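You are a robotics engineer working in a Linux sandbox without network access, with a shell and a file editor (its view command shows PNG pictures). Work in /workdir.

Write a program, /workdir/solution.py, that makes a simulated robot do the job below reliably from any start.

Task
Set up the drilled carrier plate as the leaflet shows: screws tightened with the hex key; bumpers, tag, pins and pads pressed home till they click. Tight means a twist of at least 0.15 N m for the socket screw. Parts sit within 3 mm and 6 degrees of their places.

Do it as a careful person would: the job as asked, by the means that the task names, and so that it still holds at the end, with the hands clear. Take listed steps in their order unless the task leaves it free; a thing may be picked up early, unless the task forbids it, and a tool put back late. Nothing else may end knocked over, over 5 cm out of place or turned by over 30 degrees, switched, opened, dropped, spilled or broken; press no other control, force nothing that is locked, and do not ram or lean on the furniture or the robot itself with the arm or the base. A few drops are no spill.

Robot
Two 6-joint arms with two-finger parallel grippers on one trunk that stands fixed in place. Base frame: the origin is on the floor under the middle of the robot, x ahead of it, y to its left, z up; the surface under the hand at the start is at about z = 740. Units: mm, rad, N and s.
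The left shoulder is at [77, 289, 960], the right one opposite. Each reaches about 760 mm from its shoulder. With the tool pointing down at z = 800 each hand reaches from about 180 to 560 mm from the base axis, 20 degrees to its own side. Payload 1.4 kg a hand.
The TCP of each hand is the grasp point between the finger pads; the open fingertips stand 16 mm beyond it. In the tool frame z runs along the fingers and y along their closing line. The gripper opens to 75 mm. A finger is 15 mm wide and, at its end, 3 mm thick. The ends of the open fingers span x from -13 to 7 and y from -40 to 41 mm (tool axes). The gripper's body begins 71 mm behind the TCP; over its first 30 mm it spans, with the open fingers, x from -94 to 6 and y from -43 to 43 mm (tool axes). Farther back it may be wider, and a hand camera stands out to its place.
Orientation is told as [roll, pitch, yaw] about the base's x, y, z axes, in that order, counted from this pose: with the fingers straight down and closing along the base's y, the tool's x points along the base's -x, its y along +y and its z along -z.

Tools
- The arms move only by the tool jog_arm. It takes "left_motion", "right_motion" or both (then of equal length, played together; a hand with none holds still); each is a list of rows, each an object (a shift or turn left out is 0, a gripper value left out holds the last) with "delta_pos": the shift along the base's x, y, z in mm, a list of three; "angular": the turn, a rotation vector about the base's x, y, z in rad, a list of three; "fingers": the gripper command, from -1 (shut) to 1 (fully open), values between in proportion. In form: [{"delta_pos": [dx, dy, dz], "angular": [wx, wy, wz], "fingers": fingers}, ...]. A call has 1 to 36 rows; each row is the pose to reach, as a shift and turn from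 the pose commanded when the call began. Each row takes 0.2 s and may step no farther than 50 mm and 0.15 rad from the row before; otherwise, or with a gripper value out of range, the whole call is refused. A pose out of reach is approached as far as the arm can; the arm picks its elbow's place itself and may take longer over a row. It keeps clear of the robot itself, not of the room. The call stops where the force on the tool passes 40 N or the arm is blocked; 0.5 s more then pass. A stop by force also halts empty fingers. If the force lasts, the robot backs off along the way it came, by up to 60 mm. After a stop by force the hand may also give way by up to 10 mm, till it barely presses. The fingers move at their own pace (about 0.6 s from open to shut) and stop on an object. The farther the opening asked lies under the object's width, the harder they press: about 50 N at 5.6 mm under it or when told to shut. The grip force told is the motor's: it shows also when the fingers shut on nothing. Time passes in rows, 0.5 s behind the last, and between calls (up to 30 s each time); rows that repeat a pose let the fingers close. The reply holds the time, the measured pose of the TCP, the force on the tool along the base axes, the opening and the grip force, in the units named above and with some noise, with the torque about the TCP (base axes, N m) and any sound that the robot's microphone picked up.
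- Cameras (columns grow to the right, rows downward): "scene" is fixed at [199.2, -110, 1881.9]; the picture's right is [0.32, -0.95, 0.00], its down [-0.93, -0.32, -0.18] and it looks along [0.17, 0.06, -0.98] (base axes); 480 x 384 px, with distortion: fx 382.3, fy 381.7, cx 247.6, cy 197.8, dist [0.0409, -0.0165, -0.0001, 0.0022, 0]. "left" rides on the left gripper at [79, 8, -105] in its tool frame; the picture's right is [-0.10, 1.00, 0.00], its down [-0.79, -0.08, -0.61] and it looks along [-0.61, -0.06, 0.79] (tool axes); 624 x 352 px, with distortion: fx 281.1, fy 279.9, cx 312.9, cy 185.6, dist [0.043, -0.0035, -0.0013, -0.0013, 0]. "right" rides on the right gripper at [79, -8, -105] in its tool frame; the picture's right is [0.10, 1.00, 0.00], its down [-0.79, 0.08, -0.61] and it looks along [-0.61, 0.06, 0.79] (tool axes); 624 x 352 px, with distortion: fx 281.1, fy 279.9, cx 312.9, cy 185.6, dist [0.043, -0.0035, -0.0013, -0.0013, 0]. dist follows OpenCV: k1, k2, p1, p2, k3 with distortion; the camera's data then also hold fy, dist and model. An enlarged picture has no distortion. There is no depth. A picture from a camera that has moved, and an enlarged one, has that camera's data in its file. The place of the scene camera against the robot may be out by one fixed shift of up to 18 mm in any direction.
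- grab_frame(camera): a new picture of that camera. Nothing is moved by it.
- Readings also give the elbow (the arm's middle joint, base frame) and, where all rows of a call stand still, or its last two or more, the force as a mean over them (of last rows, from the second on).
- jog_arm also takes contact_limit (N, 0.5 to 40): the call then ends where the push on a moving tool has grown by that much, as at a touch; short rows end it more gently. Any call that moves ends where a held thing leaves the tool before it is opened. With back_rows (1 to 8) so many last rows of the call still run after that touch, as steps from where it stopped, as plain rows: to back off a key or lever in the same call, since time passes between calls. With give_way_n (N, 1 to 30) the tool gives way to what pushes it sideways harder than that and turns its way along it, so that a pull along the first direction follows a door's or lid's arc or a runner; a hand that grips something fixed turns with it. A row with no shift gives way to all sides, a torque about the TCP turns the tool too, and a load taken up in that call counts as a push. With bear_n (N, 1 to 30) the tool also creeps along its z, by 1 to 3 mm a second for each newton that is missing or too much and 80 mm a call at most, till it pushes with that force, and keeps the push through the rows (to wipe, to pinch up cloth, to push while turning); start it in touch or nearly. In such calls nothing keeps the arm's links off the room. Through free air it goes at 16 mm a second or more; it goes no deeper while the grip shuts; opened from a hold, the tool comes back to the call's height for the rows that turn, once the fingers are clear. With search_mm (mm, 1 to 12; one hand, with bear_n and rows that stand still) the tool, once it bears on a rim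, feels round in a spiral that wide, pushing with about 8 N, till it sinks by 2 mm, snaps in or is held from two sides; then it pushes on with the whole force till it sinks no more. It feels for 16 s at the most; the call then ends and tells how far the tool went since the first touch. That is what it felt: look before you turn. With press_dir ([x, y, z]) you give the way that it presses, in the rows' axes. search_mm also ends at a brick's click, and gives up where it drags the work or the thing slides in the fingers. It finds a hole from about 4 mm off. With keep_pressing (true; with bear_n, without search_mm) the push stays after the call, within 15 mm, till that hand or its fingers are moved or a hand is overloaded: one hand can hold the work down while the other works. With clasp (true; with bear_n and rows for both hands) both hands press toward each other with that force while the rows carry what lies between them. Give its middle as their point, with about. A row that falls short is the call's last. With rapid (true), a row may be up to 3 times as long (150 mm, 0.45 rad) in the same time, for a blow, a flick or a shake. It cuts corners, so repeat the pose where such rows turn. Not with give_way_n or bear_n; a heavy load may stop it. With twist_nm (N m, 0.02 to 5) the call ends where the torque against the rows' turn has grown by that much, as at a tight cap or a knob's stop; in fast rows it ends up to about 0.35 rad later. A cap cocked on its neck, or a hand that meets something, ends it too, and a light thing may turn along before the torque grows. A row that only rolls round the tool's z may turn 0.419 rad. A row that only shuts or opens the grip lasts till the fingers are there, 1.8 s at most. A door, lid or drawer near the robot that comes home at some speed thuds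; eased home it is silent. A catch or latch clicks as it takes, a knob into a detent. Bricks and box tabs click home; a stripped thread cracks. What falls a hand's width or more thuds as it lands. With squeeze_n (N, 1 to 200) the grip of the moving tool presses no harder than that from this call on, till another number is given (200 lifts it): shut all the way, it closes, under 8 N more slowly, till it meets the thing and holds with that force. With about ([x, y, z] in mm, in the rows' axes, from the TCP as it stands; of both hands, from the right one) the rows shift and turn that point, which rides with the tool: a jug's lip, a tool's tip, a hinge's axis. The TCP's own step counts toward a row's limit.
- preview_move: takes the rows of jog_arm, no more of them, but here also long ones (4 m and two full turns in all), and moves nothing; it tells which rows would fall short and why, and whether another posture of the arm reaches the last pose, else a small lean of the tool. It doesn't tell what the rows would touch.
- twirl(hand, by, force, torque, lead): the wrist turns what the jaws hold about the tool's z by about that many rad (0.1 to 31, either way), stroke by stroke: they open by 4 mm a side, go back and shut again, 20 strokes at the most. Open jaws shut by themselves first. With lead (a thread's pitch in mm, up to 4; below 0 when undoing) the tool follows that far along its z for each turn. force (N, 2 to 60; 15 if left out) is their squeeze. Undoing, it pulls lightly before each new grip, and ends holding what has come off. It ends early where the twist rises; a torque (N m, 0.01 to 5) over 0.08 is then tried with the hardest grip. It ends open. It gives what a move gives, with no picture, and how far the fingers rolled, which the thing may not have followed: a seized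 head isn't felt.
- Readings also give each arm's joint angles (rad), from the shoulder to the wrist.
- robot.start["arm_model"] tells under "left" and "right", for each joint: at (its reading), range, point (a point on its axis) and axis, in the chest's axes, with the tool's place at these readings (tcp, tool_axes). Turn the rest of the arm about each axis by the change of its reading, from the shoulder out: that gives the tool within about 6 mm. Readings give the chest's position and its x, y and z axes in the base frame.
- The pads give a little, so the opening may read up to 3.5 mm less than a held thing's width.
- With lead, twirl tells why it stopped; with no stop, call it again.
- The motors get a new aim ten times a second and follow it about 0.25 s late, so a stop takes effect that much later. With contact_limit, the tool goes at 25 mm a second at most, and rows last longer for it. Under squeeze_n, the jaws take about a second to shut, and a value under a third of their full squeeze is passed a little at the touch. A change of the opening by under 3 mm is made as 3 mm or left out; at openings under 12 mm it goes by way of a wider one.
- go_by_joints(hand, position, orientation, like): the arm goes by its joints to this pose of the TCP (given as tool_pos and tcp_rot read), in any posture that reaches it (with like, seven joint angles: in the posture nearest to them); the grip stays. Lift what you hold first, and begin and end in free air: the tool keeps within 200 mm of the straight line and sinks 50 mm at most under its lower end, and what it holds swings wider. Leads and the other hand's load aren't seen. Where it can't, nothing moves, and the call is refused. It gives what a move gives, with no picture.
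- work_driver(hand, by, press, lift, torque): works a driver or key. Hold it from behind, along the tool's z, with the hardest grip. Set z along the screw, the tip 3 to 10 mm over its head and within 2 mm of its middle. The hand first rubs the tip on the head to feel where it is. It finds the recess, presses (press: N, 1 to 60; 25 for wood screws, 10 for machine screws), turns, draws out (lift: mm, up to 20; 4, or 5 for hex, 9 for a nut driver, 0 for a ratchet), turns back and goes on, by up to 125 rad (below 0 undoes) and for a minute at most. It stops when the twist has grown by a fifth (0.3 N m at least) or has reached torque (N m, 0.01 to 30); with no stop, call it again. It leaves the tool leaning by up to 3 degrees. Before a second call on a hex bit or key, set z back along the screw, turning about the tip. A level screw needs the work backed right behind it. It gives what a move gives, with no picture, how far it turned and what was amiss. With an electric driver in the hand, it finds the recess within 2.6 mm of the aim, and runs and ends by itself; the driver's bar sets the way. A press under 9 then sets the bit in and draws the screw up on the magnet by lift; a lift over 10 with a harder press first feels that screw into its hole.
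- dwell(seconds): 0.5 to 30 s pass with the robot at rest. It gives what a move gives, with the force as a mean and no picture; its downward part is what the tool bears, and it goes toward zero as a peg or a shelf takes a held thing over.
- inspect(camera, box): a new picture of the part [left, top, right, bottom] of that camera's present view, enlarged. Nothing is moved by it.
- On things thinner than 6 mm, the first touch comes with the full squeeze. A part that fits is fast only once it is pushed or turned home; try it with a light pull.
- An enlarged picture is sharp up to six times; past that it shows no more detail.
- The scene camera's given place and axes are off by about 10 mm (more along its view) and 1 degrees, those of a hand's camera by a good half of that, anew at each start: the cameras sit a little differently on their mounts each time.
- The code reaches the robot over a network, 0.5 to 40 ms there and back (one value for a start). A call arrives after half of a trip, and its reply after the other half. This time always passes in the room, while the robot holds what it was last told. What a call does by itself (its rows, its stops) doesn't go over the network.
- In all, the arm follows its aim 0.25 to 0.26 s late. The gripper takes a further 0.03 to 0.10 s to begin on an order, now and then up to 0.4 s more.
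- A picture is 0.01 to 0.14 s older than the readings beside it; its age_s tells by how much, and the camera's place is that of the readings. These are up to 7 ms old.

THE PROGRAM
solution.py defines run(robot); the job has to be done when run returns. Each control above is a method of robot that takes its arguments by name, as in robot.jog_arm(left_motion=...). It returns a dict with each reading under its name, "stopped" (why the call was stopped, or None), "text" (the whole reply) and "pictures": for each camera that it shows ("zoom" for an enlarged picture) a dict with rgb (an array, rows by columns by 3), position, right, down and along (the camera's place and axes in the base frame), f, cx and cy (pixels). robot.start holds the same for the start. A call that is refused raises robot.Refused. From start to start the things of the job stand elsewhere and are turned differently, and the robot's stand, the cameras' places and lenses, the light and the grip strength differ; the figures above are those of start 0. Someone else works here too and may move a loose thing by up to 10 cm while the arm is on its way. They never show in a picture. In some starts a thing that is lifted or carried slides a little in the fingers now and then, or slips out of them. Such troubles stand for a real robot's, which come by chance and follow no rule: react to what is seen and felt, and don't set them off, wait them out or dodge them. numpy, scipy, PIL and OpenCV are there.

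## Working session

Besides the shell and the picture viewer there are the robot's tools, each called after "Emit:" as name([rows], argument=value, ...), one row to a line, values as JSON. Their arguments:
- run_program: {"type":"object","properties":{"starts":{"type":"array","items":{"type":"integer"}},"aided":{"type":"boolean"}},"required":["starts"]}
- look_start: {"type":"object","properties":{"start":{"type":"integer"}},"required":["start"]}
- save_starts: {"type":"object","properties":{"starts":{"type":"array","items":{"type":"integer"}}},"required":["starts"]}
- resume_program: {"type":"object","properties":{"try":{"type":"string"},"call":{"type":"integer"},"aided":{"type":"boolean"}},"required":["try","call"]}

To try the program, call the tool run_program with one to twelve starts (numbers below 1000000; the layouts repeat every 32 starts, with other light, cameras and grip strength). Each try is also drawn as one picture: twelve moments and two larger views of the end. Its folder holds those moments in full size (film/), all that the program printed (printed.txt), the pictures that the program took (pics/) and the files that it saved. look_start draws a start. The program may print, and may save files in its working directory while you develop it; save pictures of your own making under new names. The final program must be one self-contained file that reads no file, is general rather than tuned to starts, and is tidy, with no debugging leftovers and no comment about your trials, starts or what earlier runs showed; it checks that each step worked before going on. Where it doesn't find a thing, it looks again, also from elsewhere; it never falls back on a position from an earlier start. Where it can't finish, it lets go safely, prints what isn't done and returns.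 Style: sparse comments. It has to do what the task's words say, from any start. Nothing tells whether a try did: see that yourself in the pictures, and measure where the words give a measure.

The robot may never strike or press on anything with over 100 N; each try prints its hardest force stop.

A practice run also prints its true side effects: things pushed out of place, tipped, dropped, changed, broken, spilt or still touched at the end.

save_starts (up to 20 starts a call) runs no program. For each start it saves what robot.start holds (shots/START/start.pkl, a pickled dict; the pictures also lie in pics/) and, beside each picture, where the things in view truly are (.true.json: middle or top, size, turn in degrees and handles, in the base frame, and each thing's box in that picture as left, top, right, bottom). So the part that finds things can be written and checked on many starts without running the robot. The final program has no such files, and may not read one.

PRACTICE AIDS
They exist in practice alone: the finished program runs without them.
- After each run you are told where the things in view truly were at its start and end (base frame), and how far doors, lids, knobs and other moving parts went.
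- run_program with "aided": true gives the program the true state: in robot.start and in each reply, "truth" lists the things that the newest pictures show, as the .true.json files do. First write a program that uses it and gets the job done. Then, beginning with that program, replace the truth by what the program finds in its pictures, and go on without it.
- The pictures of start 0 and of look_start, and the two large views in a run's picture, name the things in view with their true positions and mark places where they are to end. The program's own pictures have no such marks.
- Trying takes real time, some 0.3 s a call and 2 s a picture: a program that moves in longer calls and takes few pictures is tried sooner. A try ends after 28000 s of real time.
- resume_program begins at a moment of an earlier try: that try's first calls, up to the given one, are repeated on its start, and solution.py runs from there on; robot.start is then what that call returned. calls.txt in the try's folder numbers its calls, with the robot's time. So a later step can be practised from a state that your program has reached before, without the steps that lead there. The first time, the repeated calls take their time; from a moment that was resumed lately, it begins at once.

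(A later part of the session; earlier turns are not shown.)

```bash
cd /workdir; cat src/d_arm.py; cat src/c_vision.py
```

```text
# ---------------------------------------------------------------- arms

class Trouble(Exception):
    """A step did not work."""


class Stopped(Trouble):
    """A move ended early."""


BASES = {'left': np.array([60.0, 300, 960]), 'right': np.array([60.0, -300, 960])}
UPPER_ARM, FOREARM, FOREARM_RISE = 264.0, np.hypot(245, 60), np.arctan2(60, 245)
JOINT_LOW = np.array([-2.0, -1.536, -1.12, -3.107, -1.536, -2.06])
JOINT_HIGH = np.array([2.0, 2.059, 1.483, -0.035, 1.536, 2.06])
JOINT_AXES = (2, 1, 1, 1, 0, 2)
STIFFNESS = np.array([80.0, 80, 80, 10, 10, 10])
PLAY = np.array([2.2, 0, 0, 0, 1.5, 1.3]) / 1000
FRICTION_LAG = np.array([1.9, 6, 4.5, 4.5, 4.5, 4]) / 1000 + PLAY
MOST_LAG = 0.36
GIVE = np.array([1, 0.75, 0.6, 4.9, 5, 5]) / 1000
SAG = np.array([1.05, 2.5, 6, 4]) / 1000
LINK_MASSES = ((1.47, (0, 0, 132)), (0.98, (122, 0, 54)), (0.47, (0, 0, -55)), (0.4, (0, 0, -5)), (0.6, (0, 0, -80)))
FLANGE = frame(DOWN, (-44, 0, -166.3))
# Doubt of the reading errors: joint offsets, flex under gravity, twist of the base, twist of the tool.
ERROR_DOUBT = np.r_[[0.04] * 6, 0.0005, 0.0015, 0.002, 0.003, 5, 5, 6, 0.012, 0.012, 0.002, 1.5, 1.5, 2.5, 0.01, 0.01, 0.01]


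def links(q):
    frames = [frame(rz(q[0]))]
    for R, p in ((ry(q[1]), (20, 0, 0)), (ry(q[2]), (0, 0, 264)), (ry(q[3]), (245, 0, 60)), (rx(q[4]), (0, 0, -74)),
                 (rz(q[5]), (0, 0, 0))):
        frames.append(frames[-1] @ frame(R, p))
    return frames


def forward(q):
    return links(q)[-1] @ FLANGE


def backward(M):
    """Joint angles for one tool pose or a stack of them, counted from the arm's base."""
    x, z = M[..., :3, 0], M[..., :3, 2]
    w = M[..., :3, 3] - 166.3 * z - 44 * x
    yaw = np.arctan2(w[..., 1], w[..., 0])
    out = np.stack([np.cos(yaw), np.sin(yaw), 0 * yaw], -1)
    side = np.arcsin(np.clip(z[..., 1] * out[..., 0] - z[..., 0] * out[..., 1], -1, 1))
    tilt = np.arctan2((z * out).sum(-1), -z[..., 2])
    r, h = np.hypot(w[..., 0], w[..., 1]) - 20 - 74 * np.sin(tilt), w[..., 2] + 74 * np.cos(tilt)
    d = np.hypot(r, h)
    shoulder = np.pi / 2 - np.arctan2(h, r) - np.arccos(np.clip((UPPER_ARM ** 2 + d * d - FOREARM ** 2) / (2 * UPPER_ARM * d), -1, 1))
    elbow = np.pi / 2 + FOREARM_RISE - np.arccos(np.clip((UPPER_ARM ** 2 + FOREARM ** 2 - d * d) / (2 * UPPER_ARM * FOREARM), -1, 1))
    ahead = out * np.cos(tilt)[..., None] + EZ * np.sin(tilt)[..., None]
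    roll = np.arctan2(-(M[..., :3, 1] * ahead).sum(-1), -(x * ahead).sum(-1))
    return np.stack([yaw, shoulder, elbow, -tilt - shoulder - elbow, side, roll], -1)


def joint_slack(q):
    return np.minimum(q - JOINT_LOW, JOINT_HIGH - q).min(-1)


def joint_torques(q, point, force, torque=(0, 0, 0), upto=6):
    return np.array([(np.cross(point - F[:3, 3], force) / 1000 + torque) @ F[:3, a] * (j < upto)
                     for j, (F, a) in enumerate(zip(links(q), JOINT_AXES))])


def gravity_torques(q):
    frames = links(q)
    moment, mass, torques = np.zeros(3), 0.0, []
    for j in range(5, 0, -1):
        m, p = LINK_MASSES[j - 1]
        moment, mass = moment + m * apply(frames[j], p), mass + m
        lever, axis = moment - mass * frames[j][:3, 3], frames[j][:3, JOINT_AXES[j]]
        torques.append(9.81e-3 * (lever[0] * axis[1] - lever[1] * axis[0]))
    return np.array(torques[:0:-1])


def between(A, B, s):
    return frame(rot(s * rotvec(B[:3, :3] @ A[:3, :3].T)) @ A[:3, :3], (1 - s) * A[:3, 3] + s * B[:3, 3])


def gap(A, B):
    return norm(A[:3, 3] - B[:3, 3]), norm(rotvec(A[:3, :3] @ B[:3, :3].T))


class Link:
    """The robot, with its latest readings."""

    def __init__(self, robot):
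        self.robot, self.reply, self.heard = robot, robot.start, ''

    def call(self, name, **arguments):
        try:
            reply = getattr(self.robot, name)(**arguments)
        except self.robot.Refused as refusal:
            raise Trouble(f'{name} was refused: {refusal}')
        if 'left_tool_pos' in reply:
            self.reply = reply
        self.heard += ' '.join(re.findall('heard:.*', reply['text'].lower()))
        return reply


class Arm:
    """One arm. Poses are true ones in the base frame; joint angles are as the motors read them."""

    def __init__(self, link, name):
        self.link, self.name, self.base = link, name, BASES[name]
        self.mirror = np.array([1, np.sign(self.base[1]), 1])
        self.sent = self.reading()
        self.first = View(link.reply['pictures'][name])
        self.eye = self.mount = inv(self.sent) @ self.first.told
        self.errors, self.local = np.zeros(len(ERROR_DOUBT)), np.eye(4)
        self.goal = self.motors = self.links = self.command = backward(shift(-self.base) @ self.sent)
        self.side, self.drift, self.skew, self.sightings = np.zeros(6), np.zeros(6), np.zeros(3), []
        self.held = self.grip = self.span = self.wood = None

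    def reading(self):
        reply = self.link.reply
        return frame(Rotation.from_euler('xyz', reply[self.name + '_tcp_rot']).as_matrix() @ DOWN, reply[self.name + '_tool_pos'])

    def track(self, reading):
        self.motors = backward(shift(-self.base) @ reading)
        self.links = np.clip(self.links, self.motors - PLAY, self.motors + PLAY)

    def joints(self):
        """Where the links stand, allowing for the play and the give of the gears."""
        return self.links - GIVE * STIFFNESS * (self.command - self.motors)

    def width(self):
        return self.link.reply[self.name + '_grip_width']

    def has_lost(self):
        return self.held is not None and self.width() < max(self.span - 9, 3)

    def hand(self):
        return make_hand(round(self.width() * 2) / 2)

    def model(self, q, errors, torques=None):
        flex = (SAG + errors[6:10]) * (gravity_torques(q) if torques is None else torques)
        return shift(self.base) @ twist(errors[10:16]) @ forward(q + errors[:6] + np.r_[0, flex, 0]) @ twist(errors[16:])

    def pose(self, q=None):
        return self.local @ self.model(self.joints() if q is None else q, self.errors)

    def rough(self, M):
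        """Joint angles for a pose or a stack of poses, leaving out the flex."""
        root = self.local @ shift(self.base) @ twist(self.errors[10:16])
        return backward(inv(root) @ M @ inv(twist(self.errors[16:]))) - self.errors[:6]

    def solve(self, M):
        q = rough = self.rough(M)
        for _ in range(2):
            q = rough - np.r_[0, (SAG + self.errors[6:10]) * gravity_torques(q), 0]
        return q

    def aimed(self, radius, z, bearing, tilt, roll=0.0):
        return frame(rz(bearing) @ ry(-tilt) @ rz(roll) @ DOWN, self.base * (1, 1, 0) + rz(bearing) @ (radius, 0, z))

    def play(self, joints, width=None, **options):
        for start in range(0, len(joints), 36):
            poses = [shift(self.base) @ forward(q) for q in joints[start:start + 36]]
            rows = [{'delta_pos': (M[:3, 3] - self.sent[:3, 3]).tolist(),
                     'angular': rotvec(M[:3, :3] @ self.sent[:3, :3].T).tolist()} for M in poses]
            if width is not None:
                rows[0]['fingers'] = float(np.clip(width / 37.5 - 1, -1, 1))
            reply = self.link.call('jog_arm', **{self.name + '_motion': rows}, **options)
            self.sent, self.command = poses[-1], joints[start + len(poses) - 1]
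            for q in joints[start:start + 36]:
                self.links = np.where(abs(q - self.command) > 0.02, q, self.links)
            self.track(self.reading())
            if reply['stopped'] or 'out of reach' in reply['text']:
                self.sent, self.goal, self.command = self.reading(), self.motors, self.motors
                raise Stopped(reply['stopped'] or 'the arm fell short')

    def glide(self, path, step=35.0, turn=0.12, rest=1, width=None, **options):
        """Command the joints along a path, easing in and out."""
        path = np.array([self.command, *path])
        fine = np.vstack([path[:1]] + [np.linspace(a, b, int(abs(b - a).max() / 0.1) + 2)[1:] for a, b in zip(path, path[1:])])
        poses = [forward(q) for q in fine]
        cost = [max(d / step, a / turn, abs(j).max() / (1.5 * turn), 1e-6)
                for (d, a), j in zip(map(gap, poses, poses[1:]), np.diff(fine, axis=0))]
        along = np.r_[0, np.cumsum(cost)]
        pace = np.ones(1)
        while pace.sum() < along[-1]:
            count = np.arange(len(pace) + 1)
            pace = np.minimum(1, 0.4 * (1 + np.minimum(count, count[::-1])))
        marks = np.cumsum(pace) / pace.sum() * along[-1]
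        rows = np.stack([np.interp(marks, along, column) for column in fine.T], 1)
        self.play([*rows, *[rows[-1]] * rest], width, **options)

    def load(self, q, weight):
        """The joint offsets that carry the held thing."""
        middle = apply(forward(q), apply(self.grip, self.held.shape.middle) if self.held else 14 * EZ)
        return joint_torques(q, middle, weight * EZ) * (1 / STIFFNESS + GIVE)

    def follow(self, path, learn=0.3, press=0.0, **options):
        """Go along a path of joint angles, making up for load and friction; part of the miss is learnt for the next move."""
        rows, start, weight = [], self.joints(), self.held.kind.weight if self.held else 0
        self.drift = self.drift * np.exp(-norm(path[-1] - start) / 0.5)
        for before, q in zip([start, *path], path):
            self.side = np.clip(self.side + (q - before) / 0.002, -1, 1)
            rows.append(q + self.drift + self.side * FRICTION_LAG + self.load(q, weight - press))
        self.glide(rows, **options)
        self.goal = path[-1]
        note('land', self, start, learn, options)
        self.drift = self.drift + learn * np.clip(self.goal - self.joints(), -0.04, 0.04)

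    def line(self, M, step=20.0, **options):
        start = self.pose(self.goal)
        distance, turn = gap(start, M)
        count = int(max(distance / 10, turn / 0.06)) + 1
        path = [self.solve(between(start, M, (i + 1) / count)) for i in range(count)]
        if joint_slack(np.array(path)).min() < 0:
            raise Trouble('a straight move leaves the reach of the arm')
        self.follow(path, step=step, **options)

    def settle(self, M, tolerance=0.5, point=(0, 0, 0), tries=6):
        """Trim the command until this point of the tool stands where pose M puts it."""
        for _ in range(tries):
            miss = (apply(self.pose(), point) - apply(M, point)) * (1, 1, 0.6)
            if norm(miss) < tolerance and gap(self.pose(), M)[1] < 0.012 * max(1, 2 * tolerance):
                break
            self.follow([self.solve(M)], 0.4, step=10)

    def bear(self, M, force, point, torque=(0, 0, 0), step=15.0):
        """Aim at pose M and add the joint offsets that make this point of the tool push with the force."""
        self.goal = self.solve(M)
        push = joint_torques(self.goal, apply(forward(self.goal), point), force, np.array(torque)) * (1 / STIFFNESS + GIVE)
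        push *= min(1, MOST_LAG / max(abs(push).max(), 1e-9))
        self.side = np.clip(self.side + (self.goal + push - self.joints()) / 0.002, -1, 1)
        aim = self.goal + self.drift + self.side * FRICTION_LAG + push
        self.glide([np.clip(aim, JOINT_LOW + 0.02, JOINT_HIGH - 0.02)], step=step, turn=0.08, rest=2)

    def fingers(self, width, squeeze=200):
        self.play([self.command], width, squeeze_n=squeeze)

    def look(self, points=None, least=104):
        """A picture, enlarged to the given points of the room if any."""
        if points is None:
            view = View(self.link.call('grab_frame', camera=self.name)['pictures'][self.name])
        else:
            seen = apply(inv(self.pose() @ self.eye), points)
            seen = np.c_[(seen[:, :2] / np.maximum(seen[:, 2:], 10)).clip(-1.3, 1.3), np.ones(len(seen))]
            uv = cv2.projectPoints(seen, np.zeros(3), np.zeros(3), *self.first.lens)[0][:, 0].clip(0, self.first.size)
            size = self.first.size * min(1, max(least / self.first.size[0], (np.ptp(uv, axis=0) / self.first.size).max()))
            corner = ((uv.min(0) + uv.max(0) - size) / 2).clip(0, self.first.size - size)
            view = View(self.link.call('inspect', camera=self.name, box=[int(v) for v in (*corner, *(corner + size))])['pictures']['zoom'])
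        self.track(shift(-self.skew) @ view.told @ inv(self.mount))
        view.joints, view.motors, view.reading, view.arm, view.hand = self.joints(), self.motors, self.reading(), self, self.hand()
        self.place(view)
        return view

    def place(self, view):
        view.tool = self.pose(view.joints)
        view.pose = view.tool @ self.eye

    def find_fingers(self):
        """Measure where the camera sits on the gripper, from the fingers in its picture."""
        self.link.call('dwell', seconds=0.5)
        view, hand = self.look(), self.hand()
        self.mount = inv(self.reading()) @ view.told
        rough = max((fit(hand, shift(self.mount[:3, 2] * d), [(view, self.mount)], [5, 5, 5, 0.01, 0.01, 0.01], self.mount)
                     for d in (-12, 0, 12)), key=lambda f: f.score)
        if rough.score < 0.65:
            return False
        self.eye = inv(rough.pose) @ self.mount
        shots = [(self.look(apply(self.pose(), box(-5, 5, y - 8, y + 8, -28, 22))), self.mount) for y in (-40, 40)]
        fine = fit(hand, rough.pose, shots + [(view, self.mount)], [1.5, 1.5, 1.5, 0.008, 0.008, 0.008], search=False)
        self.eye = inv(fine.pose) @ self.mount
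        return fine.score > 0.62

    def match_readings(self, views):
        """The poses told with the pictures and with the readings differ by a fixed shift; measure it."""
        A = np.vstack([np.c_[np.eye(3), view.reading[:3, :3]] for view in views] + [0.1 * np.eye(3, 6)])
        x = np.linalg.lstsq(A, np.concatenate([(view.told - view.reading)[:3, 3] for view in views] + [np.zeros(3)]), rcond=None)[0]
        self.skew, self.mount = x[:3], frame(self.mount[:3, :3], x[3:])
        for view in views:
            view.joints = view.joints + backward(shift(-self.base - self.skew) @ view.told @ inv(self.mount)) - view.motors
            self.place(view)

    def viewing(self, spot, R, distance, ray=(0, -0.25, 1)):
        """The tool pose of orientation R from which the camera sees the spot along this ray."""
        camera = frame(R) @ self.eye
        return frame(R, spot - camera[:3, 3] - distance * camera[:3, :3] @ unit(ray))

    def add_sighting(self, view, found, pivot):
        doubt = 3 * found.cov + np.diag(np.square([0.4, 0.4, 0.4, 0.003, 0.003, 0.003]))
        self.sightings.append((view.joints, gravity_torques(view.joints), inv(view.pose) @ found.pose @ pivot, inv(pivot),
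                               np.linalg.inv(np.linalg.cholesky(doubt))))

    def misfit(self, errors, plate):
        misses = []
        for q, torques, seen, pivot, weight in self.sightings:
            D = pivot @ inv(plate) @ self.model(q, errors, torques) @ self.eye @ seen
            miss = weight @ np.r_[D[:3, 3], (D - D.T)[(2, 0, 1), (1, 2, 0)] / 2]
            misses.append(miss / (1 + miss @ miss / 30) ** 0.25 if len(self.sightings) > 3 else miss)
        return np.concatenate(misses + [errors / ERROR_DOUBT])


def calibrate(arms, plate, fixed=False):
    """Fit the arms' reading errors, and unless fixed the plate's place, to all sightings of the plate."""
    count = len(ERROR_DOUBT)

    def moved(x):
        return plate if fixed else plate @ frame(rz(x[-1]), (x[-3], x[-2], 0))

    def misfit(x):
        return np.concatenate([arm.misfit(x[i * count:(i + 1) * count], moved(x)) for i, arm in enumerate(arms)] + [x[-3:] / 50])

    scale = np.r_[np.tile(ERROR_DOUBT, len(arms)), 10, 10, 0.03]
    x = least_squares(misfit, np.r_[np.concatenate([arm.errors for arm in arms]), 0, 0, 0], x_scale=scale, max_nfev=5).x
    for i, arm in enumerate(arms):
        arm.errors, arm.local = x[i * count:(i + 1) * count], np.eye(4)
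    return moved(x)

# ---------------------------------------------------------------- pictures and model fitting

def ramp(x, zero, one):
    return np.clip((x - zero) / (one - zero), 0, 1)


def make_colours():
    """How well each tone fits each colour. A tone is log red/green, log blue/green and log green, counted from the bench's."""
    u, v, light = (np.indices(TONE_COUNT).reshape(3, -1).T * TONE_STEP + TONE_LOW).T
    grey = ramp(v - u, 0.15, 0.4) * ramp(u, -0.7, -0.58) * ramp(v, 0, 0.1)
    return {'wood': ramp(np.hypot(u, v), 0.22, 0.12) * ramp(light, -1.1, -0.8),
            'green': ramp(-u - 1.5 * np.maximum(v, 0), 0.35, 0.7),
            'blue': ramp(v, 0.5, 0.62) * ramp(u, -0.5, -0.62),
            'red': ramp(u, 0.5, 0.75) * ramp(v, -0.25, -0.1),
            'orange': ramp(u, 0.16, 0.27) * ramp(v, -0.1, -0.26),
            'brass': ramp(v, -0.22, -0.42) * ramp(abs(u + 0.05), 0.37, 0.27),
            'black': ramp(light - 0.5 * (v - u), -0.7, -1.0) * ramp(abs(u + 0.15), 0.55, 0.4) * ramp(v, -0.3, -0.15),
            'steel': grey * ramp(light, -1.0, -0.75) * (1 - 0.55 * ramp(light, 0.25, 0.45)),
            'pale': grey * ramp(light, -0.7, -0.4)}


TONE_LOW, TONE_STEP, TONE_COUNT = np.float32([-1.2, -0.9, -2.0]), np.float32([0.05, 0.05, 0.085]), (44, 40, 34)
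COLOURS = make_colours()


def tones(rgb, wood):
    mix = np.float32([[1, -1, 0], [0, -1, 1], [0, 1, 0]])
    cells = cv2.transform(cv2.log(rgb + 3), np.c_[mix, -mix @ wood - TONE_LOW] / TONE_STEP[:, None]) + 0.5
    u, v, light = (np.uint16(cells[..., i].clip(0, count - 1)) for i, count in enumerate(TONE_COUNT))
    return (u * TONE_COUNT[1] + v) * TONE_COUNT[2] + light


def find_wood(views):
    """The log colour of the bench in one camera's pictures."""
    logs = np.log(np.vstack([view.blurred(1)[::5, ::5].reshape(-1, 3) for view in views]) + 3)
    wood = np.array([0.15, 0, -0.27])
    for _ in range(2):
        off = logs - wood
        wood = np.median(logs[norm(off - off[:, 1:2], axis=1) < 0.13], axis=0)
    return np.float32(wood)


class View:
    """One picture, freed of distortion; camera axes are right, down, along."""

    def __init__(self, pic):
        self.rgb = np.ascontiguousarray(pic['rgb'])
        self.size = np.array(self.rgb.shape[1::-1])
        K = np.array([[pic['f'], 0, pic['cx'] - 0.5], [0, pic.get('fy', pic['f']), pic['cy'] - 0.5], [0, 0, 1]])
        self.lens = K, np.array(pic.get('dist', np.zeros(5)), float)
        if self.lens[1].any():
            K = cv2.getOptimalNewCameraMatrix(*self.lens, self.size, 0)[0]
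            where = cv2.initUndistortRectifyMap(*self.lens, None, K, self.size, cv2.CV_32FC2)
            self.rgb = cv2.remap(self.rgb, *where, cv2.INTER_CUBIC, borderMode=cv2.BORDER_REPLICATE)
        self.f, self.c = np.diag(K)[:2], K[:2, 2]
        self.told = frame(Rotation.from_matrix(np.c_[pic['right'], pic['down'], pic['along']]).as_matrix(), pic['position'])

    @functools.lru_cache(7)
    def blurred(self, step):
        return cv2.GaussianBlur(self.rgb.astype(np.float32), (0, 0), 0.6 * step)

    def tones(self):
        return tones(self.blurred(1), self.arm.wood)

    def project(self, P):
        return P[..., :2] / np.maximum(P[..., 2:], 1) * self.f + self.c

    def rays(self, uv):
        x = (np.asarray(uv, float) - self.c) / self.f
        return np.concatenate([x, np.ones_like(x[..., :1])], -1)

    def on_level(self, uv, z):
        d = self.rays(uv) @ self.pose[:3, :3].T
        return self.pose[:3, 3] + d * ((z - self.pose[2, 3]) / np.minimum(d[..., 2], -0.05))[..., None]

    def outline(self, shape, M, margin=0):
        """Which pixels the shape covers."""
        mask = np.zeros(self.size[::-1], np.uint8)
        for hull in shape.hulls:
            P = apply(inv(self.pose) @ M, hull)
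            near, far = P[P[:, 2] <= 12], P[P[:, 2] > 12]
            if len(far):
                cuts = near[:, None] + (far - near[:, None]) * ((12 - near[:, None, 2:]) / (far[:, 2:] - near[:, None, 2:]))
                uv = self.project(np.vstack([far, cuts.reshape(-1, 3)]))
                cv2.fillConvexPoly(mask, cv2.convexHull(np.int32(uv * 4)), 1, shift=2)
        grow = int(min(40, margin * self.f[0] / max(norm(apply(M, shape.middle) - self.pose[:3, 3]), 60) + 0.5))
        return cv2.dilate(mask, np.ones((2 * grow + 1,) * 2, np.uint8)) > 0

    def inside(self, uv, margin=0):
        return ((uv >= margin) & (uv <= self.size - 1 - margin)).all(-1)

    def sample(self, uv, step=1):
        flat = uv.reshape(len(uv), -1, 2).astype(np.float32)
        got = cv2.remap(self.blurred(step), flat, None, cv2.INTER_LINEAR, borderMode=cv2.BORDER_REPLICATE)
        return got.reshape(*uv.shape[:-1], 3)


def visible_edges(shape, M, view, C, blockers):
    """Edge samples of the shape at M that the camera at C can see; blockers are (shape, pose, margin)."""
    rows = shape.edges(apply(inv(M), C[:3, 3]))
    P = apply(inv(C) @ M, rows[:, :3])
    rows = rows[(P[:, 2] > 20) & view.inside(view.project(P), 4)]
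    for other, N, grow in [(shape, M, -shape.sunk), *blockers]:
        if len(rows):
            rows = rows[~other.hides(apply(inv(N), C[:3, 3]), apply(inv(N) @ M, rows[:, :3]), grow)]
    return rows


def find_edges(rows, M, view, C, pivot, spread, colour):
    """For each sample: the strongest picture edges across it, and how its image moves with a twist about the pivot."""
    W = inv(C) @ M
    P = apply(W, rows[:, :3])
    uv = view.project(P)
    along = view.project(P + 0.05 * rows[:, 3:6] @ W[:3, :3].T) - uv
    across = unit(along)[:, ::-1] * (1, -1)
    slope = np.stack([((view.project(P + 0.05 * e) - uv) * across).sum(1) / 0.05 for e in (inv(C) @ pivot)[:3, :3].T], 1)
    J = np.c_[slope, np.cross(apply(inv(pivot) @ M, rows[:, :3]), slope)]
    scale = view.f[0] / P[:, 2]
    reach = np.clip(2.5 * np.percentile(np.sqrt(((J @ spread) * J).sum(1)), 80), 3, 90)
    step = 1 if reach < 17 else 2 if reach < 40 else 4
    s = np.arange(-int(reach / step) - 3, int(reach / step) + 4) * step
    side = np.array([-1, 0, 1]) * np.clip(0.45 * np.median(scale), step, 3 * step)
    grid = uv[:, None, None] + s[:, None, None] * across[:, None, None] + side[:, None] * unit(along)[:, None, None]
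    line = view.sample(grid, step).mean(2)
    change = line[:, 2:] - line[:, :-2]
    g = norm(change, axis=2) / np.sqrt(3)
    g = np.where(rows[:, 10:11] * change.sum(2) > 0, 0, g)
    a, b, c = g[:, :-2], g[:, 1:-1], g[:, 2:]
    where = s[2:-2] + step * np.clip(0.5 * (a - c) / np.minimum(a - 2 * b + c, -1e-6), -0.5, 0.5)
    strength = np.where((b > a) & (b >= c), b * b / (b * b + 30), 0)
    if colour:
        like = COLOURS[colour].take(tones(line, view.arm.wood))
        outward = ((view.project(P + 0.05 * rows[:, 6:9] @ W[:3, :3].T) - uv) * across).sum(1)[:, None]
        inner, outer = np.where(outward > 0, like[:, :-4], like[:, 4:]), np.where(outward > 0, like[:, 4:], like[:, :-4])
        strength = strength * np.where(rows[:, 6:9].any(1)[:, None], (0.55 + 0.45 * inner) * (1 - 0.45 * outer), 1)
    best = np.argsort(-strength, axis=1)[:, :5]
    blur = np.hypot(0.45 * step, 0.17 * scale)
    return J, np.take_along_axis(where, best, 1), np.take_along_axis(strength, best, 1), rows[:, 9], blur


class Fit:
    def __init__(self, pose, cov, score, count):
        self.pose, self.cov, self.score, self.count = pose, cov, score, count


def fit(shape, M, shots, sigma, pivot=None, blockers=(), search=True, colour=None):
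    """Fit the pose M to the shots, a list of (view, camera pose); sigma is its doubt as a twist in the pivot frame."""
    pivot = M if pivot is None else pivot
    prior = np.diag(np.square(sigma)) if np.ndim(sigma) == 1 else sigma
    firm = np.linalg.inv(prior)
    rng = np.random.default_rng(0)
    x, spread = np.zeros(6), prior
    for stage in range(0 if search else 1, 3):
        now = pivot @ twist(x) @ inv(pivot) @ M
        found = [find_edges(rows, now, view, C, pivot @ shift(x[:3]), spread, colour) for view, C in shots
                 for rows in [visible_edges(shape, now, view, C, blockers(view) if blockers else ())] if len(rows) > 3]
        if not found:
            return Fit(M, prior, 0.0, 0)
        J, where, strength, weight, blur = (np.concatenate(a) for a in zip(*found))
        dx = np.zeros(6)
        if stage == 0:
            k = rng.permutation(len(J))[:260]
            for _ in range(6):
                tries = dx + rng.standard_normal((200, 6)) @ np.linalg.cholesky(spread).T
                tries[0] = dx
                width = np.hypot(blur[k], 0.3 * np.sqrt(((J[k] @ spread) * J[k]).sum(1)))
                miss = ((tries @ J[k].T)[:, :, None] - where[k]).astype(np.float32) / width[:, None].astype(np.float32)
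                gain = (np.maximum(1 - miss * miss / 5, 0) ** 2 * strength[k].astype(np.float32)).max(2) @ weight[k]
                cost = 0.5 * ((tries @ firm) * tries).sum(1) - 60 * gain / max(weight[k].sum(), 40)
                elite = tries[np.argsort(cost)[:16]]
                dx = elite[:6].mean(0)
                spread = 0.8 * np.cov(elite.T) + 0.1 * spread
        for widen in (2.5, 1.8, 1.3, 1, 1) if stage < 2 else (1.3, 1, 1):
            miss = where - (J @ dx)[:, None]
            like = strength * np.exp(-0.5 * (miss / (1.6 * widen * blur[:, None])) ** 2)
            pick = like.argmax(1)[:, None]
            miss, like = np.take_along_axis(miss, pick, 1)[:, 0], np.take_along_axis(like, pick, 1)[:, 0]
            w = 0.3 * weight * like / blur ** 2
            cov = np.linalg.inv((J.T * w) @ J + firm)
            dx = dx + cov @ ((J.T * w) @ miss - firm @ (x + dx))
        x = np.r_[x[:3] + dx[:3], rotvec(rot(dx[3:]) @ rot(x[3:]))]
        spread = 4 * cov
    return Fit(pivot @ twist(x) @ inv(pivot) @ M, cov, float(like @ weight / weight.sum()), len(J))
```

```bash
cd /workdir; grep -n "KEY" src/b_shapes.py src/f_world.py src/g_plan.py src/l_job.py src/e_plate.py; sed -n '/^class KeyStand/,/^def make_steps/p' src/g_plan.py; sed -n '/^class Seat/,/^class KeyStand/p' src/g_plan.py; cat dev/drive.py dev/plan.py dev/show.py; grep -h "CK" runs/027_start67/log.txt | head -20; ls dev/ck | wc -l
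```

```text
src/b_shapes.py:274:    key = Shape().add_block(prism(circle(0, 0, 3.44, 6), 0, KEY_LENGTH - 22), 1.5)
src/b_shapes.py:276:    return key.add_rounded((8, 36, 11), 4, (KEY_LENGTH - 11) * EZ)
src/b_shapes.py:294:KEY_LENGTH = 102.0
src/b_shapes.py:299:KEY = Kind('hex key', 'red', 1, make_key(), (0, 86), 35, round=False, weight=0.5)
src/b_shapes.py:300:KEY.painted = Shape().add_solid(KEY.shape.hulls[-1])
src/f_world.py:129:        return any(norm((hole - point)[:2]) < 18 for hole in (holes if kind is not KEY else [thing.middle() for thing in self.all(BLOCK)]))
src/f_world.py:139:            if thing.kind in (LEAFLET, KEY) or thing.kind.colour == colour or {thing.kind.colour, colour} == {'black', 'steel'}:
src/f_world.py:183:        if best and kind.stub > 12 and kind is not KEY and best.gain < 0.7 * best.area:
src/f_world.py:203:        heights = (8, 57) if KEY in kinds else (5, 16)
src/f_world.py:251:        return [kind for kind in (KEY, *PARTS) for _ in range(kind.count - len(self.all(kind)))]
src/f_world.py:259:            doubtful += self.in_rack(views, kind) if kind.stub and kind is not KEY else []
src/g_plan.py:105:         KEY: ((72, KEY_LENGTH - 22, KEY_LENGTH, (KEY_LENGTH - 11,)), (16, KEY_LENGTH - 22, KEY_LENGTH, (KEY_LENGTH - 11,)))}
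src/g_plan.py:396:        super().__init__(world, 'the key block', KEY, 0, 0, BLOCK.height - KEY.stub, KEY.stub, heading(local[:3, 0]))
src/l_job.py:15:        for thing in self.loose(KEY, *PARTS):
src/l_job.py:21:        note('search', spot, [kind.name for kind in world.missing()], [(t.kind.name, t.middle(), t.fill) for t in self.loose(KEY, *PARTS) if norm(t.middle() - spot) < 160])
src/l_job.py:22:        if world.missing() or not all(thing.sure for thing in self.loose(KEY, *PARTS) if norm(thing.middle() - spot) < 160):
src/l_job.py:156:        if self.loose(KEY) or not self.world.all(KEY):
src/l_job.py:165:            self.examine(arm, self.world.all(KEY)[0], 2.5)
src/l_job.py:171:            keys = self.world.all(KEY)
src/l_job.py:174:            arm = self.take_key(self.world.all(KEY)[0], seats)
src/l_job.py:181:        keys, blocks = self.world.all(KEY), self.world.all(BLOCK)
class KeyStand(Seat):
    """The key's place in its block."""

    def __init__(self, world, key):
        local = inv(world.all(BLOCK)[0].pose) @ key.pose
        super().__init__(world, 'the key block', KEY, 0, 0, BLOCK.height - KEY.stub, KEY.stub, heading(local[:3, 0]))
        self.landmarks = BLOCK.shape

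    @property
    def root(self):
        return self.world.all(BLOCK)[0].pose


def make_steps(world):
class Seat:
    """Where a part belongs: its pose there, how far above that it first meets its counterpart, and the seat it rests on."""

    def __init__(self, world, name, kind, x, y, z, entry, yaw=0.0, under=None):
        self.world, self.name, self.kind, self.entry, self.under = world, name, kind, entry, under
        self.local, self.thing = frame(rz(yaw), (x, y, z)), None
        self.clicked = self.done = self.tight = False
        self.started = max(entry - 8, 0.5 * entry + 0.5)
        self.landmarks = Shape().add_shape(under.landmarks, np.eye(4)).add_shape(under.kind.shape, under.local) if under else PLATE

    def below(self):
        return [self.under.thing, *self.under.below()] if self.under else []

    @property
    def root(self):
        return self.world.plate

    @property
    def pose(self):
        return self.root @ self.local


class KeyStand(Seat):
exec(open('/workdir/dev/plan.py').read())
def hook(tag,job,*a):
    if tag in('seat','screws','survey'): checkpoint(job,tag)
    if tag=='survey':
        print('survey',f"t {job.link.reply['t']:.0f}",check_world(job.world,startno()%32));select(job)
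HOOKS.append(hook)
def run(robot):
    job,spy=restore(robot);LIMIT[0]=robot.start['t']+SPAN
    try:
        if job is None: job=Job(spy);job.run()
        else: job.survey=lambda:None;steps=job.steps;lib.make_steps=lambda w:steps;job.run()
    except Abort: print('ABORT')
    finally:
        print(f"t {spy.t:.0f} calls {spy.n} cpu {time.process_time():.0f}")
SPAN=3600
def select(job): pass
from harness import *
"show.py RUN_start idx... [RUN_start idx...] [xSCALE] [gGAMMA] [cCOLS] [raw]"
opt=lambda c,d:next((float(a[1:]) for a in sys.argv[1:] if a[0]==c and a[1:2].isdigit()),d)
ims=[];groups=[]
for a in sys.argv[1:]:
    if '_start' in a: groups.append((a,[]))
    elif not(a[0] in 'xgc' and a[1:2].isdigit()) and a!='raw': groups[-1][1].append(a)
for run,sel in groups:
    for i,v in enumerate(kept(run)):
        if sel and str(i) not in sel and v.info[0] not in sel and v.info[1] not in sel: continue
        items=[(KINDS[v.info[1]].shape,v.info[2])] if v.info[1] in KINDS and 'raw' not in sys.argv else []
        im=np.ascontiguousarray((255*(v.rgb/255.)**opt('g',.7)).astype('u1'))
        im=draw(v,v.pose,items,1,[(v.hand,v.tool,.5)],im=im);cv2.putText(im,f'{run[9:]}:{i} {v.info[0]}',(5,20),0,.6,(255,255,0));ims.append(im)
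sheet(ims,int(opt('c',4 if len(ims)>9 else 3 if len(ims)>4 else 2)),opt('x',.6 if len(ims)>9 else .8))
CK survey call 85 t 163.2 cpu 44
CK seat call 111 t 193.9 cpu 46
CK seat call 158 t 258.8 cpu 50
CK seat call 186 t 301.7 cpu 56
CK seat call 229 t 363.1 cpu 65
CK screws call 1399 t 2520.4 cpu 159
CK seat call 1427 t 2552.1 cpu 161
CK seat call 1456 t 2587.2 cpu 163
CK seat call 1488 t 2622.9 cpu 164
CK seat call 1518 t 2661.2 cpu 166
CK seat call 1566 t 2726.2 cpu 169
CK seat call 1592 t 2757.5 cpu 172
CK seat call 1634 t 2813.7 cpu 176
CK seat call 1678 t 2866.8 cpu 179
CK seat call 1705 t 2899.6 cpu 181
CK seat call 1734 t 2931.9 cpu 182
CK seat call 1759 t 2967.8 cpu 184
CK seat call 1786 t 2999.7 cpu 186
CK seat call 1814 t 3036.4 cpu 188
CK seat call 1845 t 3075.4 cpu 190
369
```

```bash
cd /workdir; cat src/l_job.py; sed -n 1,135p src/b_shapes.py
```

```text
# ---------------------------------------------------------------- the job

class Job(Screwer):
    def loose(self, *kinds):
        return [thing for thing in self.world.all(*kinds) if not thing.home]

    def search(self, spot):
        """Look again round the spot, and farther afield if need be, till every loose thing is accounted for."""
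        world, views = self.world, []
        spot = np.r_[spot[:2], world.floor(spot[None])[0] + 10]
        for _ in range(3):
            views += self.look_at(spot, views)
        for thing in self.loose(KEY, *PARTS):
            if norm(thing.middle() - spot) < 160 and all(arm.held is not thing for arm in self.arms):
                fills = [colour_fill(world, view, thing.kind, thing.pose) for view in views if world.coverage(view, thing.middle()[None])[0]]
                if fills and max(fills) < 0.3:
                    world.things.remove(thing)
        world.find_missing(views)
        note('search', spot, [kind.name for kind in world.missing()], [(t.kind.name, t.middle(), t.fill) for t in self.loose(KEY, *PARTS) if norm(t.middle() - spot) < 160])
        if world.missing() or not all(thing.sure for thing in self.loose(KEY, *PARTS) if norm(thing.middle() - spot) < 160):
            self.stock_take(views)

    def find_again(self, thing):
        if all(arm.held is not thing for arm in self.arms):
            self.world.things.remove(thing)
            self.search(thing.middle())

    def find_plate_again(self):
        world, views = self.world, []
        for _ in range(3):
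            views += self.look_at(world.plate[:3, 3], views)
        found = find_plate(views)
        if found:
            moved = level(found.pose, PLATE_TOP) @ inv(world.plate)
            world.plate = moved @ world.plate
            for thing in world.all(*PARTS):
                thing.pose = moved @ thing.pose if thing.home else thing.pose
        world.things = [thing for thing in world.things if thing.kind is not BLOCK] + (world.find_fixture(views, BLOCK) or world.all(BLOCK))

    def recover(self, trouble):
        """Get the hands clear after a mishap and find out where things now are."""
        self.link.call('dwell', seconds=0.7)
        lost, spot = getattr(trouble, 'thing', None), None
        for arm in self.arms:
            if arm.has_lost():
                lost, arm.held.pose, arm.held = arm.held, arm.pose() @ arm.grip, None
            if not arm.held and self.link.reply[arm.name + '_finger_force'] > 3:
                arm.fingers(min(75, arm.width() + 10))
            if isinstance(trouble, Stopped) and not is_parked(arm):
                spot = arm.pose()[:3, 3]
        for arm in sorted(self.arms, key=lambda arm: arm.held is not None):
            self.park(arm)
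        for arm in self.arms:
            if arm.held and isinstance(trouble, Balked):
                self.put_aside(arm)
        if lost:
            spot = lost.middle()
            self.world.things.remove(lost)
            self.world.ghosts.append(lost)
            for seat in itertools.chain(*self.steps):
                seat.thing = None if seat.thing is lost else seat.thing
        if isinstance(trouble, Astray):
            self.find_plate_again()
        if spot is not None:
            self.search(spot)

    def persist(self, action, *arguments, tries=5):
        for _ in range(tries):
            try:
                action(*arguments)
                return True
            except (Trouble, ValueError, IndexError) as trouble:
                print(f'{trouble}')
                note('trouble', trouble)
                with contextlib.suppress(Trouble):
                    self.recover(trouble)
        for arm in self.arms:
            if arm.held:
                self.put_aside(arm)
        return False

    def put_aside(self, arm):
        """Lay down what the hand holds."""
        thing, room = arm.held, Room(self.world, arm.held)
        legs, poses = [Leg(arm, inv(arm.grip), arm.span, 0)], resting_poses(self.world, room, thing.kind, thing.kind.lies)
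        for overshoot in (0, -2, -5, -12):
            options = [option for pose in poses for option in setdowns(room, thing.kind, pose, legs, overshoot)]
            if options:
                tool = min(options, key=lambda option: option[0] + 0.03 * option[2][2, 3])[2]
                with contextlib.suppress(Trouble):
                    self.set_down(arm, shift(0, 0, -overshoot) @ tool @ arm.grip, tool)
                    thing.pose = shift(0, 0, overshoot) @ thing.pose
                return

    def follow_route(self, thing, legs):
        """Carry the thing along its legs; False if it comes to sit in the fingers otherwise than planned."""
        for leg in legs:
            if leg.aloft:
                self.hand_over(thing, leg)
            elif leg.take is not None:
                if leg.before:
                    self.set_down(leg.before.arm, leg.leave @ inv(leg.before.grasp), leg.leave)
                self.pick(thing, leg)
            axis = np.outer((0, thing.kind.height), EZ)
            if norm(apply(leg.arm.grip, axis) - apply(inv(leg.grasp), axis), axis=1).max() > 3 + 0.03 * thing.kind.height:
                return False
        return True

    def fetch(self, seats):
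        """Get a part for one of these seats into a hand that can fit it; returns the arm, the seat and the tool pose there."""
        kind = seats[0].kind
        if not self.loose(kind):
            self.stock_take([])
        for attempt in range(6):
            things = [arm.held for arm in self.arms if arm.held] or sorted(self.loose(kind), key=lambda thing: (
                -self.world.floor(thing.middle()[None])[0], min(norm(thing.middle() - base) for base in BASES.values())))
            thing, route = next(((thing, route) for thing in things for route in [plan_route(self.world, self.arms, thing, seats)] if route), (None, None))
            if route:
                _, legs, seat, tool = route
                note('=====', seat.name, kind.name, [(l.arm.name, l.aloft, l.width, round(np.degrees(angle(l.take[:3, 2], -EZ)))) for l in legs if l.take is not None], 'lean', np.degrees(angle(tool[:3, 2], -EZ)), route[0], 't', self.link.reply['t'])
                if self.follow_route(thing, legs):
                    return legs[-1].arm, seat, tool
            elif any(arm.held for arm in self.arms):
                self.put_aside(self.arms[self.arms[0].held is None])
            elif not any(self.draw_near(thing, attempt % 2 == 0) for thing in things):
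                break
        raise Trouble(f'no {kind.name} can be brought to its place')

    def draw_near(self, thing, rather_slide):
        """Move a thing that cannot be taken properly where it lies to a handier spot."""
        leg, slide = rough_pickup(self.world, self.arms, thing), None
        if thing.kind.height < 20 and thing.pose[2, 2] > 0.97 and (not leg or rather_slide and leg.cost > 3.5):
            slide = plan_drag(self.world, self.arms, thing)
        if slide:
            self.drag(thing, *slide)
        elif leg:
            note('=====', 'rough', thing.kind.name, [(leg.arm.name, False, round(leg.width), round(np.degrees(angle(leg.take[:3, 2], -EZ))))], 'lean', 0, 99 + leg.cost, 't', self.link.reply['t'])
            self.pick(thing, leg)
            self.put_aside(leg.arm)
        if leg or slide:
            self.find_again(thing)
        return bool(leg or slide)

    def fit_one(self, seats):
        seat, arm = next((seat for seat in seats if seat.thing), None), None
        if not seat:
            arm, seat, tool = self.fetch(seats)
            self.enter(arm, seat, tool)
            self.press(arm, seat, tool)
        self.confirm(seat, arm)

    def return_key(self, stand):
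        """Stand the key in its block again."""
        if self.loose(KEY) or not self.world.all(KEY):
            arm, _, tool = self.fetch([stand])
            self.enter(arm, stand, tool)
            arm.line(self.aim(arm, stand.pose, tool, -1), step=8, learn=0)
            if self.offset(arm, stand)[2] > 4 and all(self.push(arm, stand, tool, force) > 6 for force in (2, 5)):
                raise Trouble('the hex key does not go down into its block')
            arm.held.pose, arm.held.home = stand.pose, True
            self.let_go(arm)
            self.rise(arm, 30)
            self.examine(arm, self.world.all(KEY)[0], 2.5)

    def use_key(self, stand, seats):
        """Tighten those of the screws that are not yet tight."""
        arm = next((arm for arm in self.arms if arm.held), None)
        if not arm:
            keys = self.world.all(KEY)
            if not keys or keys[0].pose[2, 2] < 0.97:
                self.return_key(stand)
            arm = self.take_key(self.world.all(KEY)[0], seats)
        for seat in seats:
            if not seat.tight:
                self.tighten(arm, seat)

    def tighten_screws(self, seats):
        seats = [seat for seat in seats if seat.done and self.persist(self.run_down, seat, tries=3)]
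        keys, blocks = self.world.all(KEY), self.world.all(BLOCK)
        if seats and keys and blocks:
            stand = KeyStand(self.world, keys[0])
            self.persist(self.use_key, stand, seats)
            if not self.persist(self.return_key, stand):
                print('Not done: the hex key is not back in its block.')

    def work(self):
        for step in self.steps:
            for kind in dict.fromkeys(seat.kind for seat in step):
                seats = [seat for seat in step if seat.kind is kind and not seat.done and (not seat.under or seat.under.done)]
                while seats:
                    if not self.persist(self.fit_one, seats):
                        seats.remove(next((seat for seat in seats if seat.thing), seats[0]))
                    seats = [seat for seat in seats if not seat.done]
                    note('hook', 'seat', self)
            if step[0].kind is SCREW:
                self.tighten_screws(step)
                note('hook', 'screws', self)

    def run(self):
        try:
            self.survey()
        except Trouble as trouble:
            print(f'Nothing is done: {trouble}.')
            return
        self.steps = make_steps(self.world)
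        note('hook', 'survey', self)
        self.work()
        for arm in self.arms:
            self.persist(self.park, arm, tries=2)
        undone = [f'{seat.kind.name} at {seat.name}' for seat in itertools.chain(*self.steps) if not seat.done or seat.kind is SCREW and not seat.tight]
        print('Not done: ' + ', '.join(undone) + '.' if undone else 'The plate is set up.')


def run(robot):
    Job(robot).run()

# ---------------------------------------------------------------- shapes

def planes(points):
    eq = ConvexHull(points).equations
    return eq[np.unique(eq.round(3), axis=0, return_index=True)[1]]


def prism(outline, z0, z1):
    return np.array([(x, y, z) for x, y in outline for z in (z0, z1)], float)


def box(x0, x1, y0, y1, z0, z1):
    return prism([(x0, y0), (x1, y0), (x1, y1), (x0, y1)], z0, z1)


class Shape:
    """A rigid thing: convex solids for hiding and collisions, sampled edges for fitting to pictures."""

    def __init__(self):
        self.hulls, self.solids, self.walls, self.cores = [], [], [], []
        self.rows, self.sunk = np.zeros((0, 14)), 0.35

    def add_solid(self, points):
        self.hulls.append(np.asarray(points, float))
        self.solids.append(planes(points))
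        corners = np.vstack(self.hulls)
        self.middle = (corners.min(0) + corners.max(0)) / 2
        self.radius = norm(corners - self.middle, axis=1).max()
        return self

    def add_edge(self, P, along, face1, face2, weight=1.0, dark=0):
        one = np.ones((len(P), 1))
        self.rows = np.vstack([self.rows, np.hstack([P, one * along, one * face1, one * face2, one * weight, one * dark])])

    def add_line(self, a, b, face1, face2, gap=2.0, weight=1.0, dark=0):
        a, b = np.array(a, float), np.array(b, float)
        n = max(1, round(norm(b - a) / gap))
        self.add_edge(a + ((np.arange(n) + 0.5) / n)[:, None] * (b - a), unit(b - a), face1, face2, weight, dark)

    def add_mark(self, outline, z, gap=1.5, weight=1.0, dark=0):
        """A closed outline on an upward face; with dark, its left side is the darker one."""
        for a, b in zip(outline, np.roll(outline, -1, 0)):
            self.add_line((*a, z), (*b, z), EZ, EZ, gap, weight, dark)

    def add_ring(self, x, y, z, r, face1=(0, 1), face2=(0, 1), weight=1.0, dark=0):
        out = np.c_[circle(0, 0, 1, max(14, int(3.5 * r))), np.zeros(max(14, int(3.5 * r)))]
        self.add_edge(r * out + (x, y, z), np.cross(EZ, out), face1[0] * out + face1[1] * EZ,
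                      face2[0] * out + face2[1] * EZ, weight, dark)

    def add_bore(self, x, y, z, r, chamfer=1.0):
        self.add_ring(x, y, z, r + chamfer, (0, 1), (-0.7, 0.7), 0.8)
        self.add_ring(x, y, z - chamfer, r, (-0.7, 0.7), (-1, 0), 1.5, 1)
        self.sunk = chamfer + 0.2
        return self

    def add_block(self, points, gap=2.0):
        self.add_solid(points)
        points, faces = self.hulls[-1], self.solids[-1]
        on = abs(points @ faces[:, :3].T + faces[:, 3]) < 0.05
        for i in range(len(faces)):
            for j in range(i):
                ends = points[on[:, i] & on[:, j]]
                if len(ends) == 2 and norm(ends[0] - ends[1]) > 3:
                    self.add_line(*ends, faces[i, :3], faces[j, :3], gap)
        return self

    def add_rounded(self, half, r, middle):
        """A block whose edges are rounded with radius r."""
        x, y, z = np.array(half) - r
        self.cores.append((Shape().add_block(box(-x, x, -y, y, -z, z) + middle, 1.5), r))
        return self.add_solid(np.vstack([box(-x, x, -y, y, -z, z) for x, y, z in half - 0.7 * r * (1 - np.eye(3))]) + middle)

    def add_lathe(self, profile, x=0.0, y=0.0):
        """A turned solid; the profile runs as (radius, z) from bottom to top."""
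        pts = np.array([(0, profile[0][1]), *profile, (0, profile[-1][1])], float)
        faces = unit(np.diff(pts, axis=0)[:, ::-1] * (1, -1))
        for i in range(1, len(pts) - 1):
            (r0, z0), (r1, z1) = pts[i], pts[i + 1]
            inner = faces[i - 1, 0] * faces[i, 1] < faces[i - 1, 1] * faces[i, 0]
            self.add_ring(x, y, z0, r0, faces[i - 1], faces[i], 0.4 if inner else 1.0)
            if z1 - z0 > 2.5:
                self.walls.append((x, y, r0, z0, r1, z1))
                self.add_solid(np.vstack([np.c_[circle(x, y, r, 12), np.full(12, z)] for r, z in pts[i:i + 2]]))
        return self

    def add_shape(self, other, M):
        """Join an upright shape at pose M to this one."""
        rows = other.rows.copy()
        rows[:, :12] = (rows[:, :12].reshape(-1, 3) @ M[:3, :3].T).reshape(-1, 12) + np.r_[M[:3, 3], np.zeros(9)]
        self.rows, self.sunk = np.vstack([self.rows, rows]), max(self.sunk, other.sunk)
        self.walls += [(*apply(M, (x, y, 0))[:2], r0, z0 + M[2, 3], r1, z1 + M[2, 3]) for x, y, r0, z0, r1, z1 in other.walls]
        for hull in other.hulls:
            self.add_solid(apply(M, hull))
        return self

    def edges(self, eye):
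        """Edge samples that face the eye: point, direction, outward direction if on the outline, weight, dark side."""
        P, along, f1, f2 = (self.rows[:, i:i + 3] for i in (0, 3, 6, 9))
        ray = unit(eye - P)
        a, b = (f1 * ray).sum(1) > 0.04, (f2 * ray).sum(1) > 0.04
        crease = a & b & (abs(f1 - f2).sum(1) > 0.01)
        out = [np.c_[P, along, (f1 + f2) * (a ^ b)[:, None], self.rows[:, 12] * np.where(crease, 0.45, 1), self.rows[:, 13]][a | b]]
        for core, r in self.cores:
            rows = core.edges(eye)
            across = unit(np.cross(rows[:, 3:6], eye - rows[:, :3]))
            rows[:, :3] += r * across * np.sign((across * rows[:, 6:9]).sum(1, keepdims=True))
            out.append(rows[rows[:, 6:9].any(1)])
        for x, y, r0, z0, r1, z1 in self.walls:
            e = eye - (x, y, z0)
            c = (r0 + e[2] * (r1 - r0) / (z1 - z0)) / max(norm(e[:2]), 1e-6)
            if abs(c) < 0.98:
                n = max(2, round((z1 - z0) / 1.7))
                t = ((np.arange(n) + 0.5) / n)[:, None]
                for side in (-1, 1):
                    u = rz(heading(e) + side * np.arccos(c))[:, 0]
                    d = (r1 - r0) * u + (z1 - z0) * EZ
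                    out.append(np.c_[(x, y, z0) + r0 * u + t * d, np.tile(np.r_[unit(d), u, 1, 0], (n, 1))])
        return np.vstack(out)

    def hides(self, eye, P, grow):
        """Which points are hidden from the eye by this shape, grown by so much."""
        d = P - eye
        t = np.clip((self.middle - eye) @ d.T / (d * d).sum(1), 0, 1)
        near = np.flatnonzero(norm(eye + t[:, None] * d - self.middle, axis=1) < self.radius + 2 * abs(grow))
        hidden = np.zeros(len(P), bool)
        if len(near):
            for eq in self.solids:
                slope = d[near] @ eq[:, :3].T
                cross = (grow - eq[:, :3] @ eye - eq[:, 3]) / np.where(abs(slope) < 1e-9, 1e-9, slope)
                enter = np.where(slope < -1e-9, cross, 0).max(1)
                leave = np.where(slope >= -1e-9, cross, 1).min(1)
                hidden[near] |= (enter > 0.12) & (enter < np.minimum(leave, 1))
        return hidden
```

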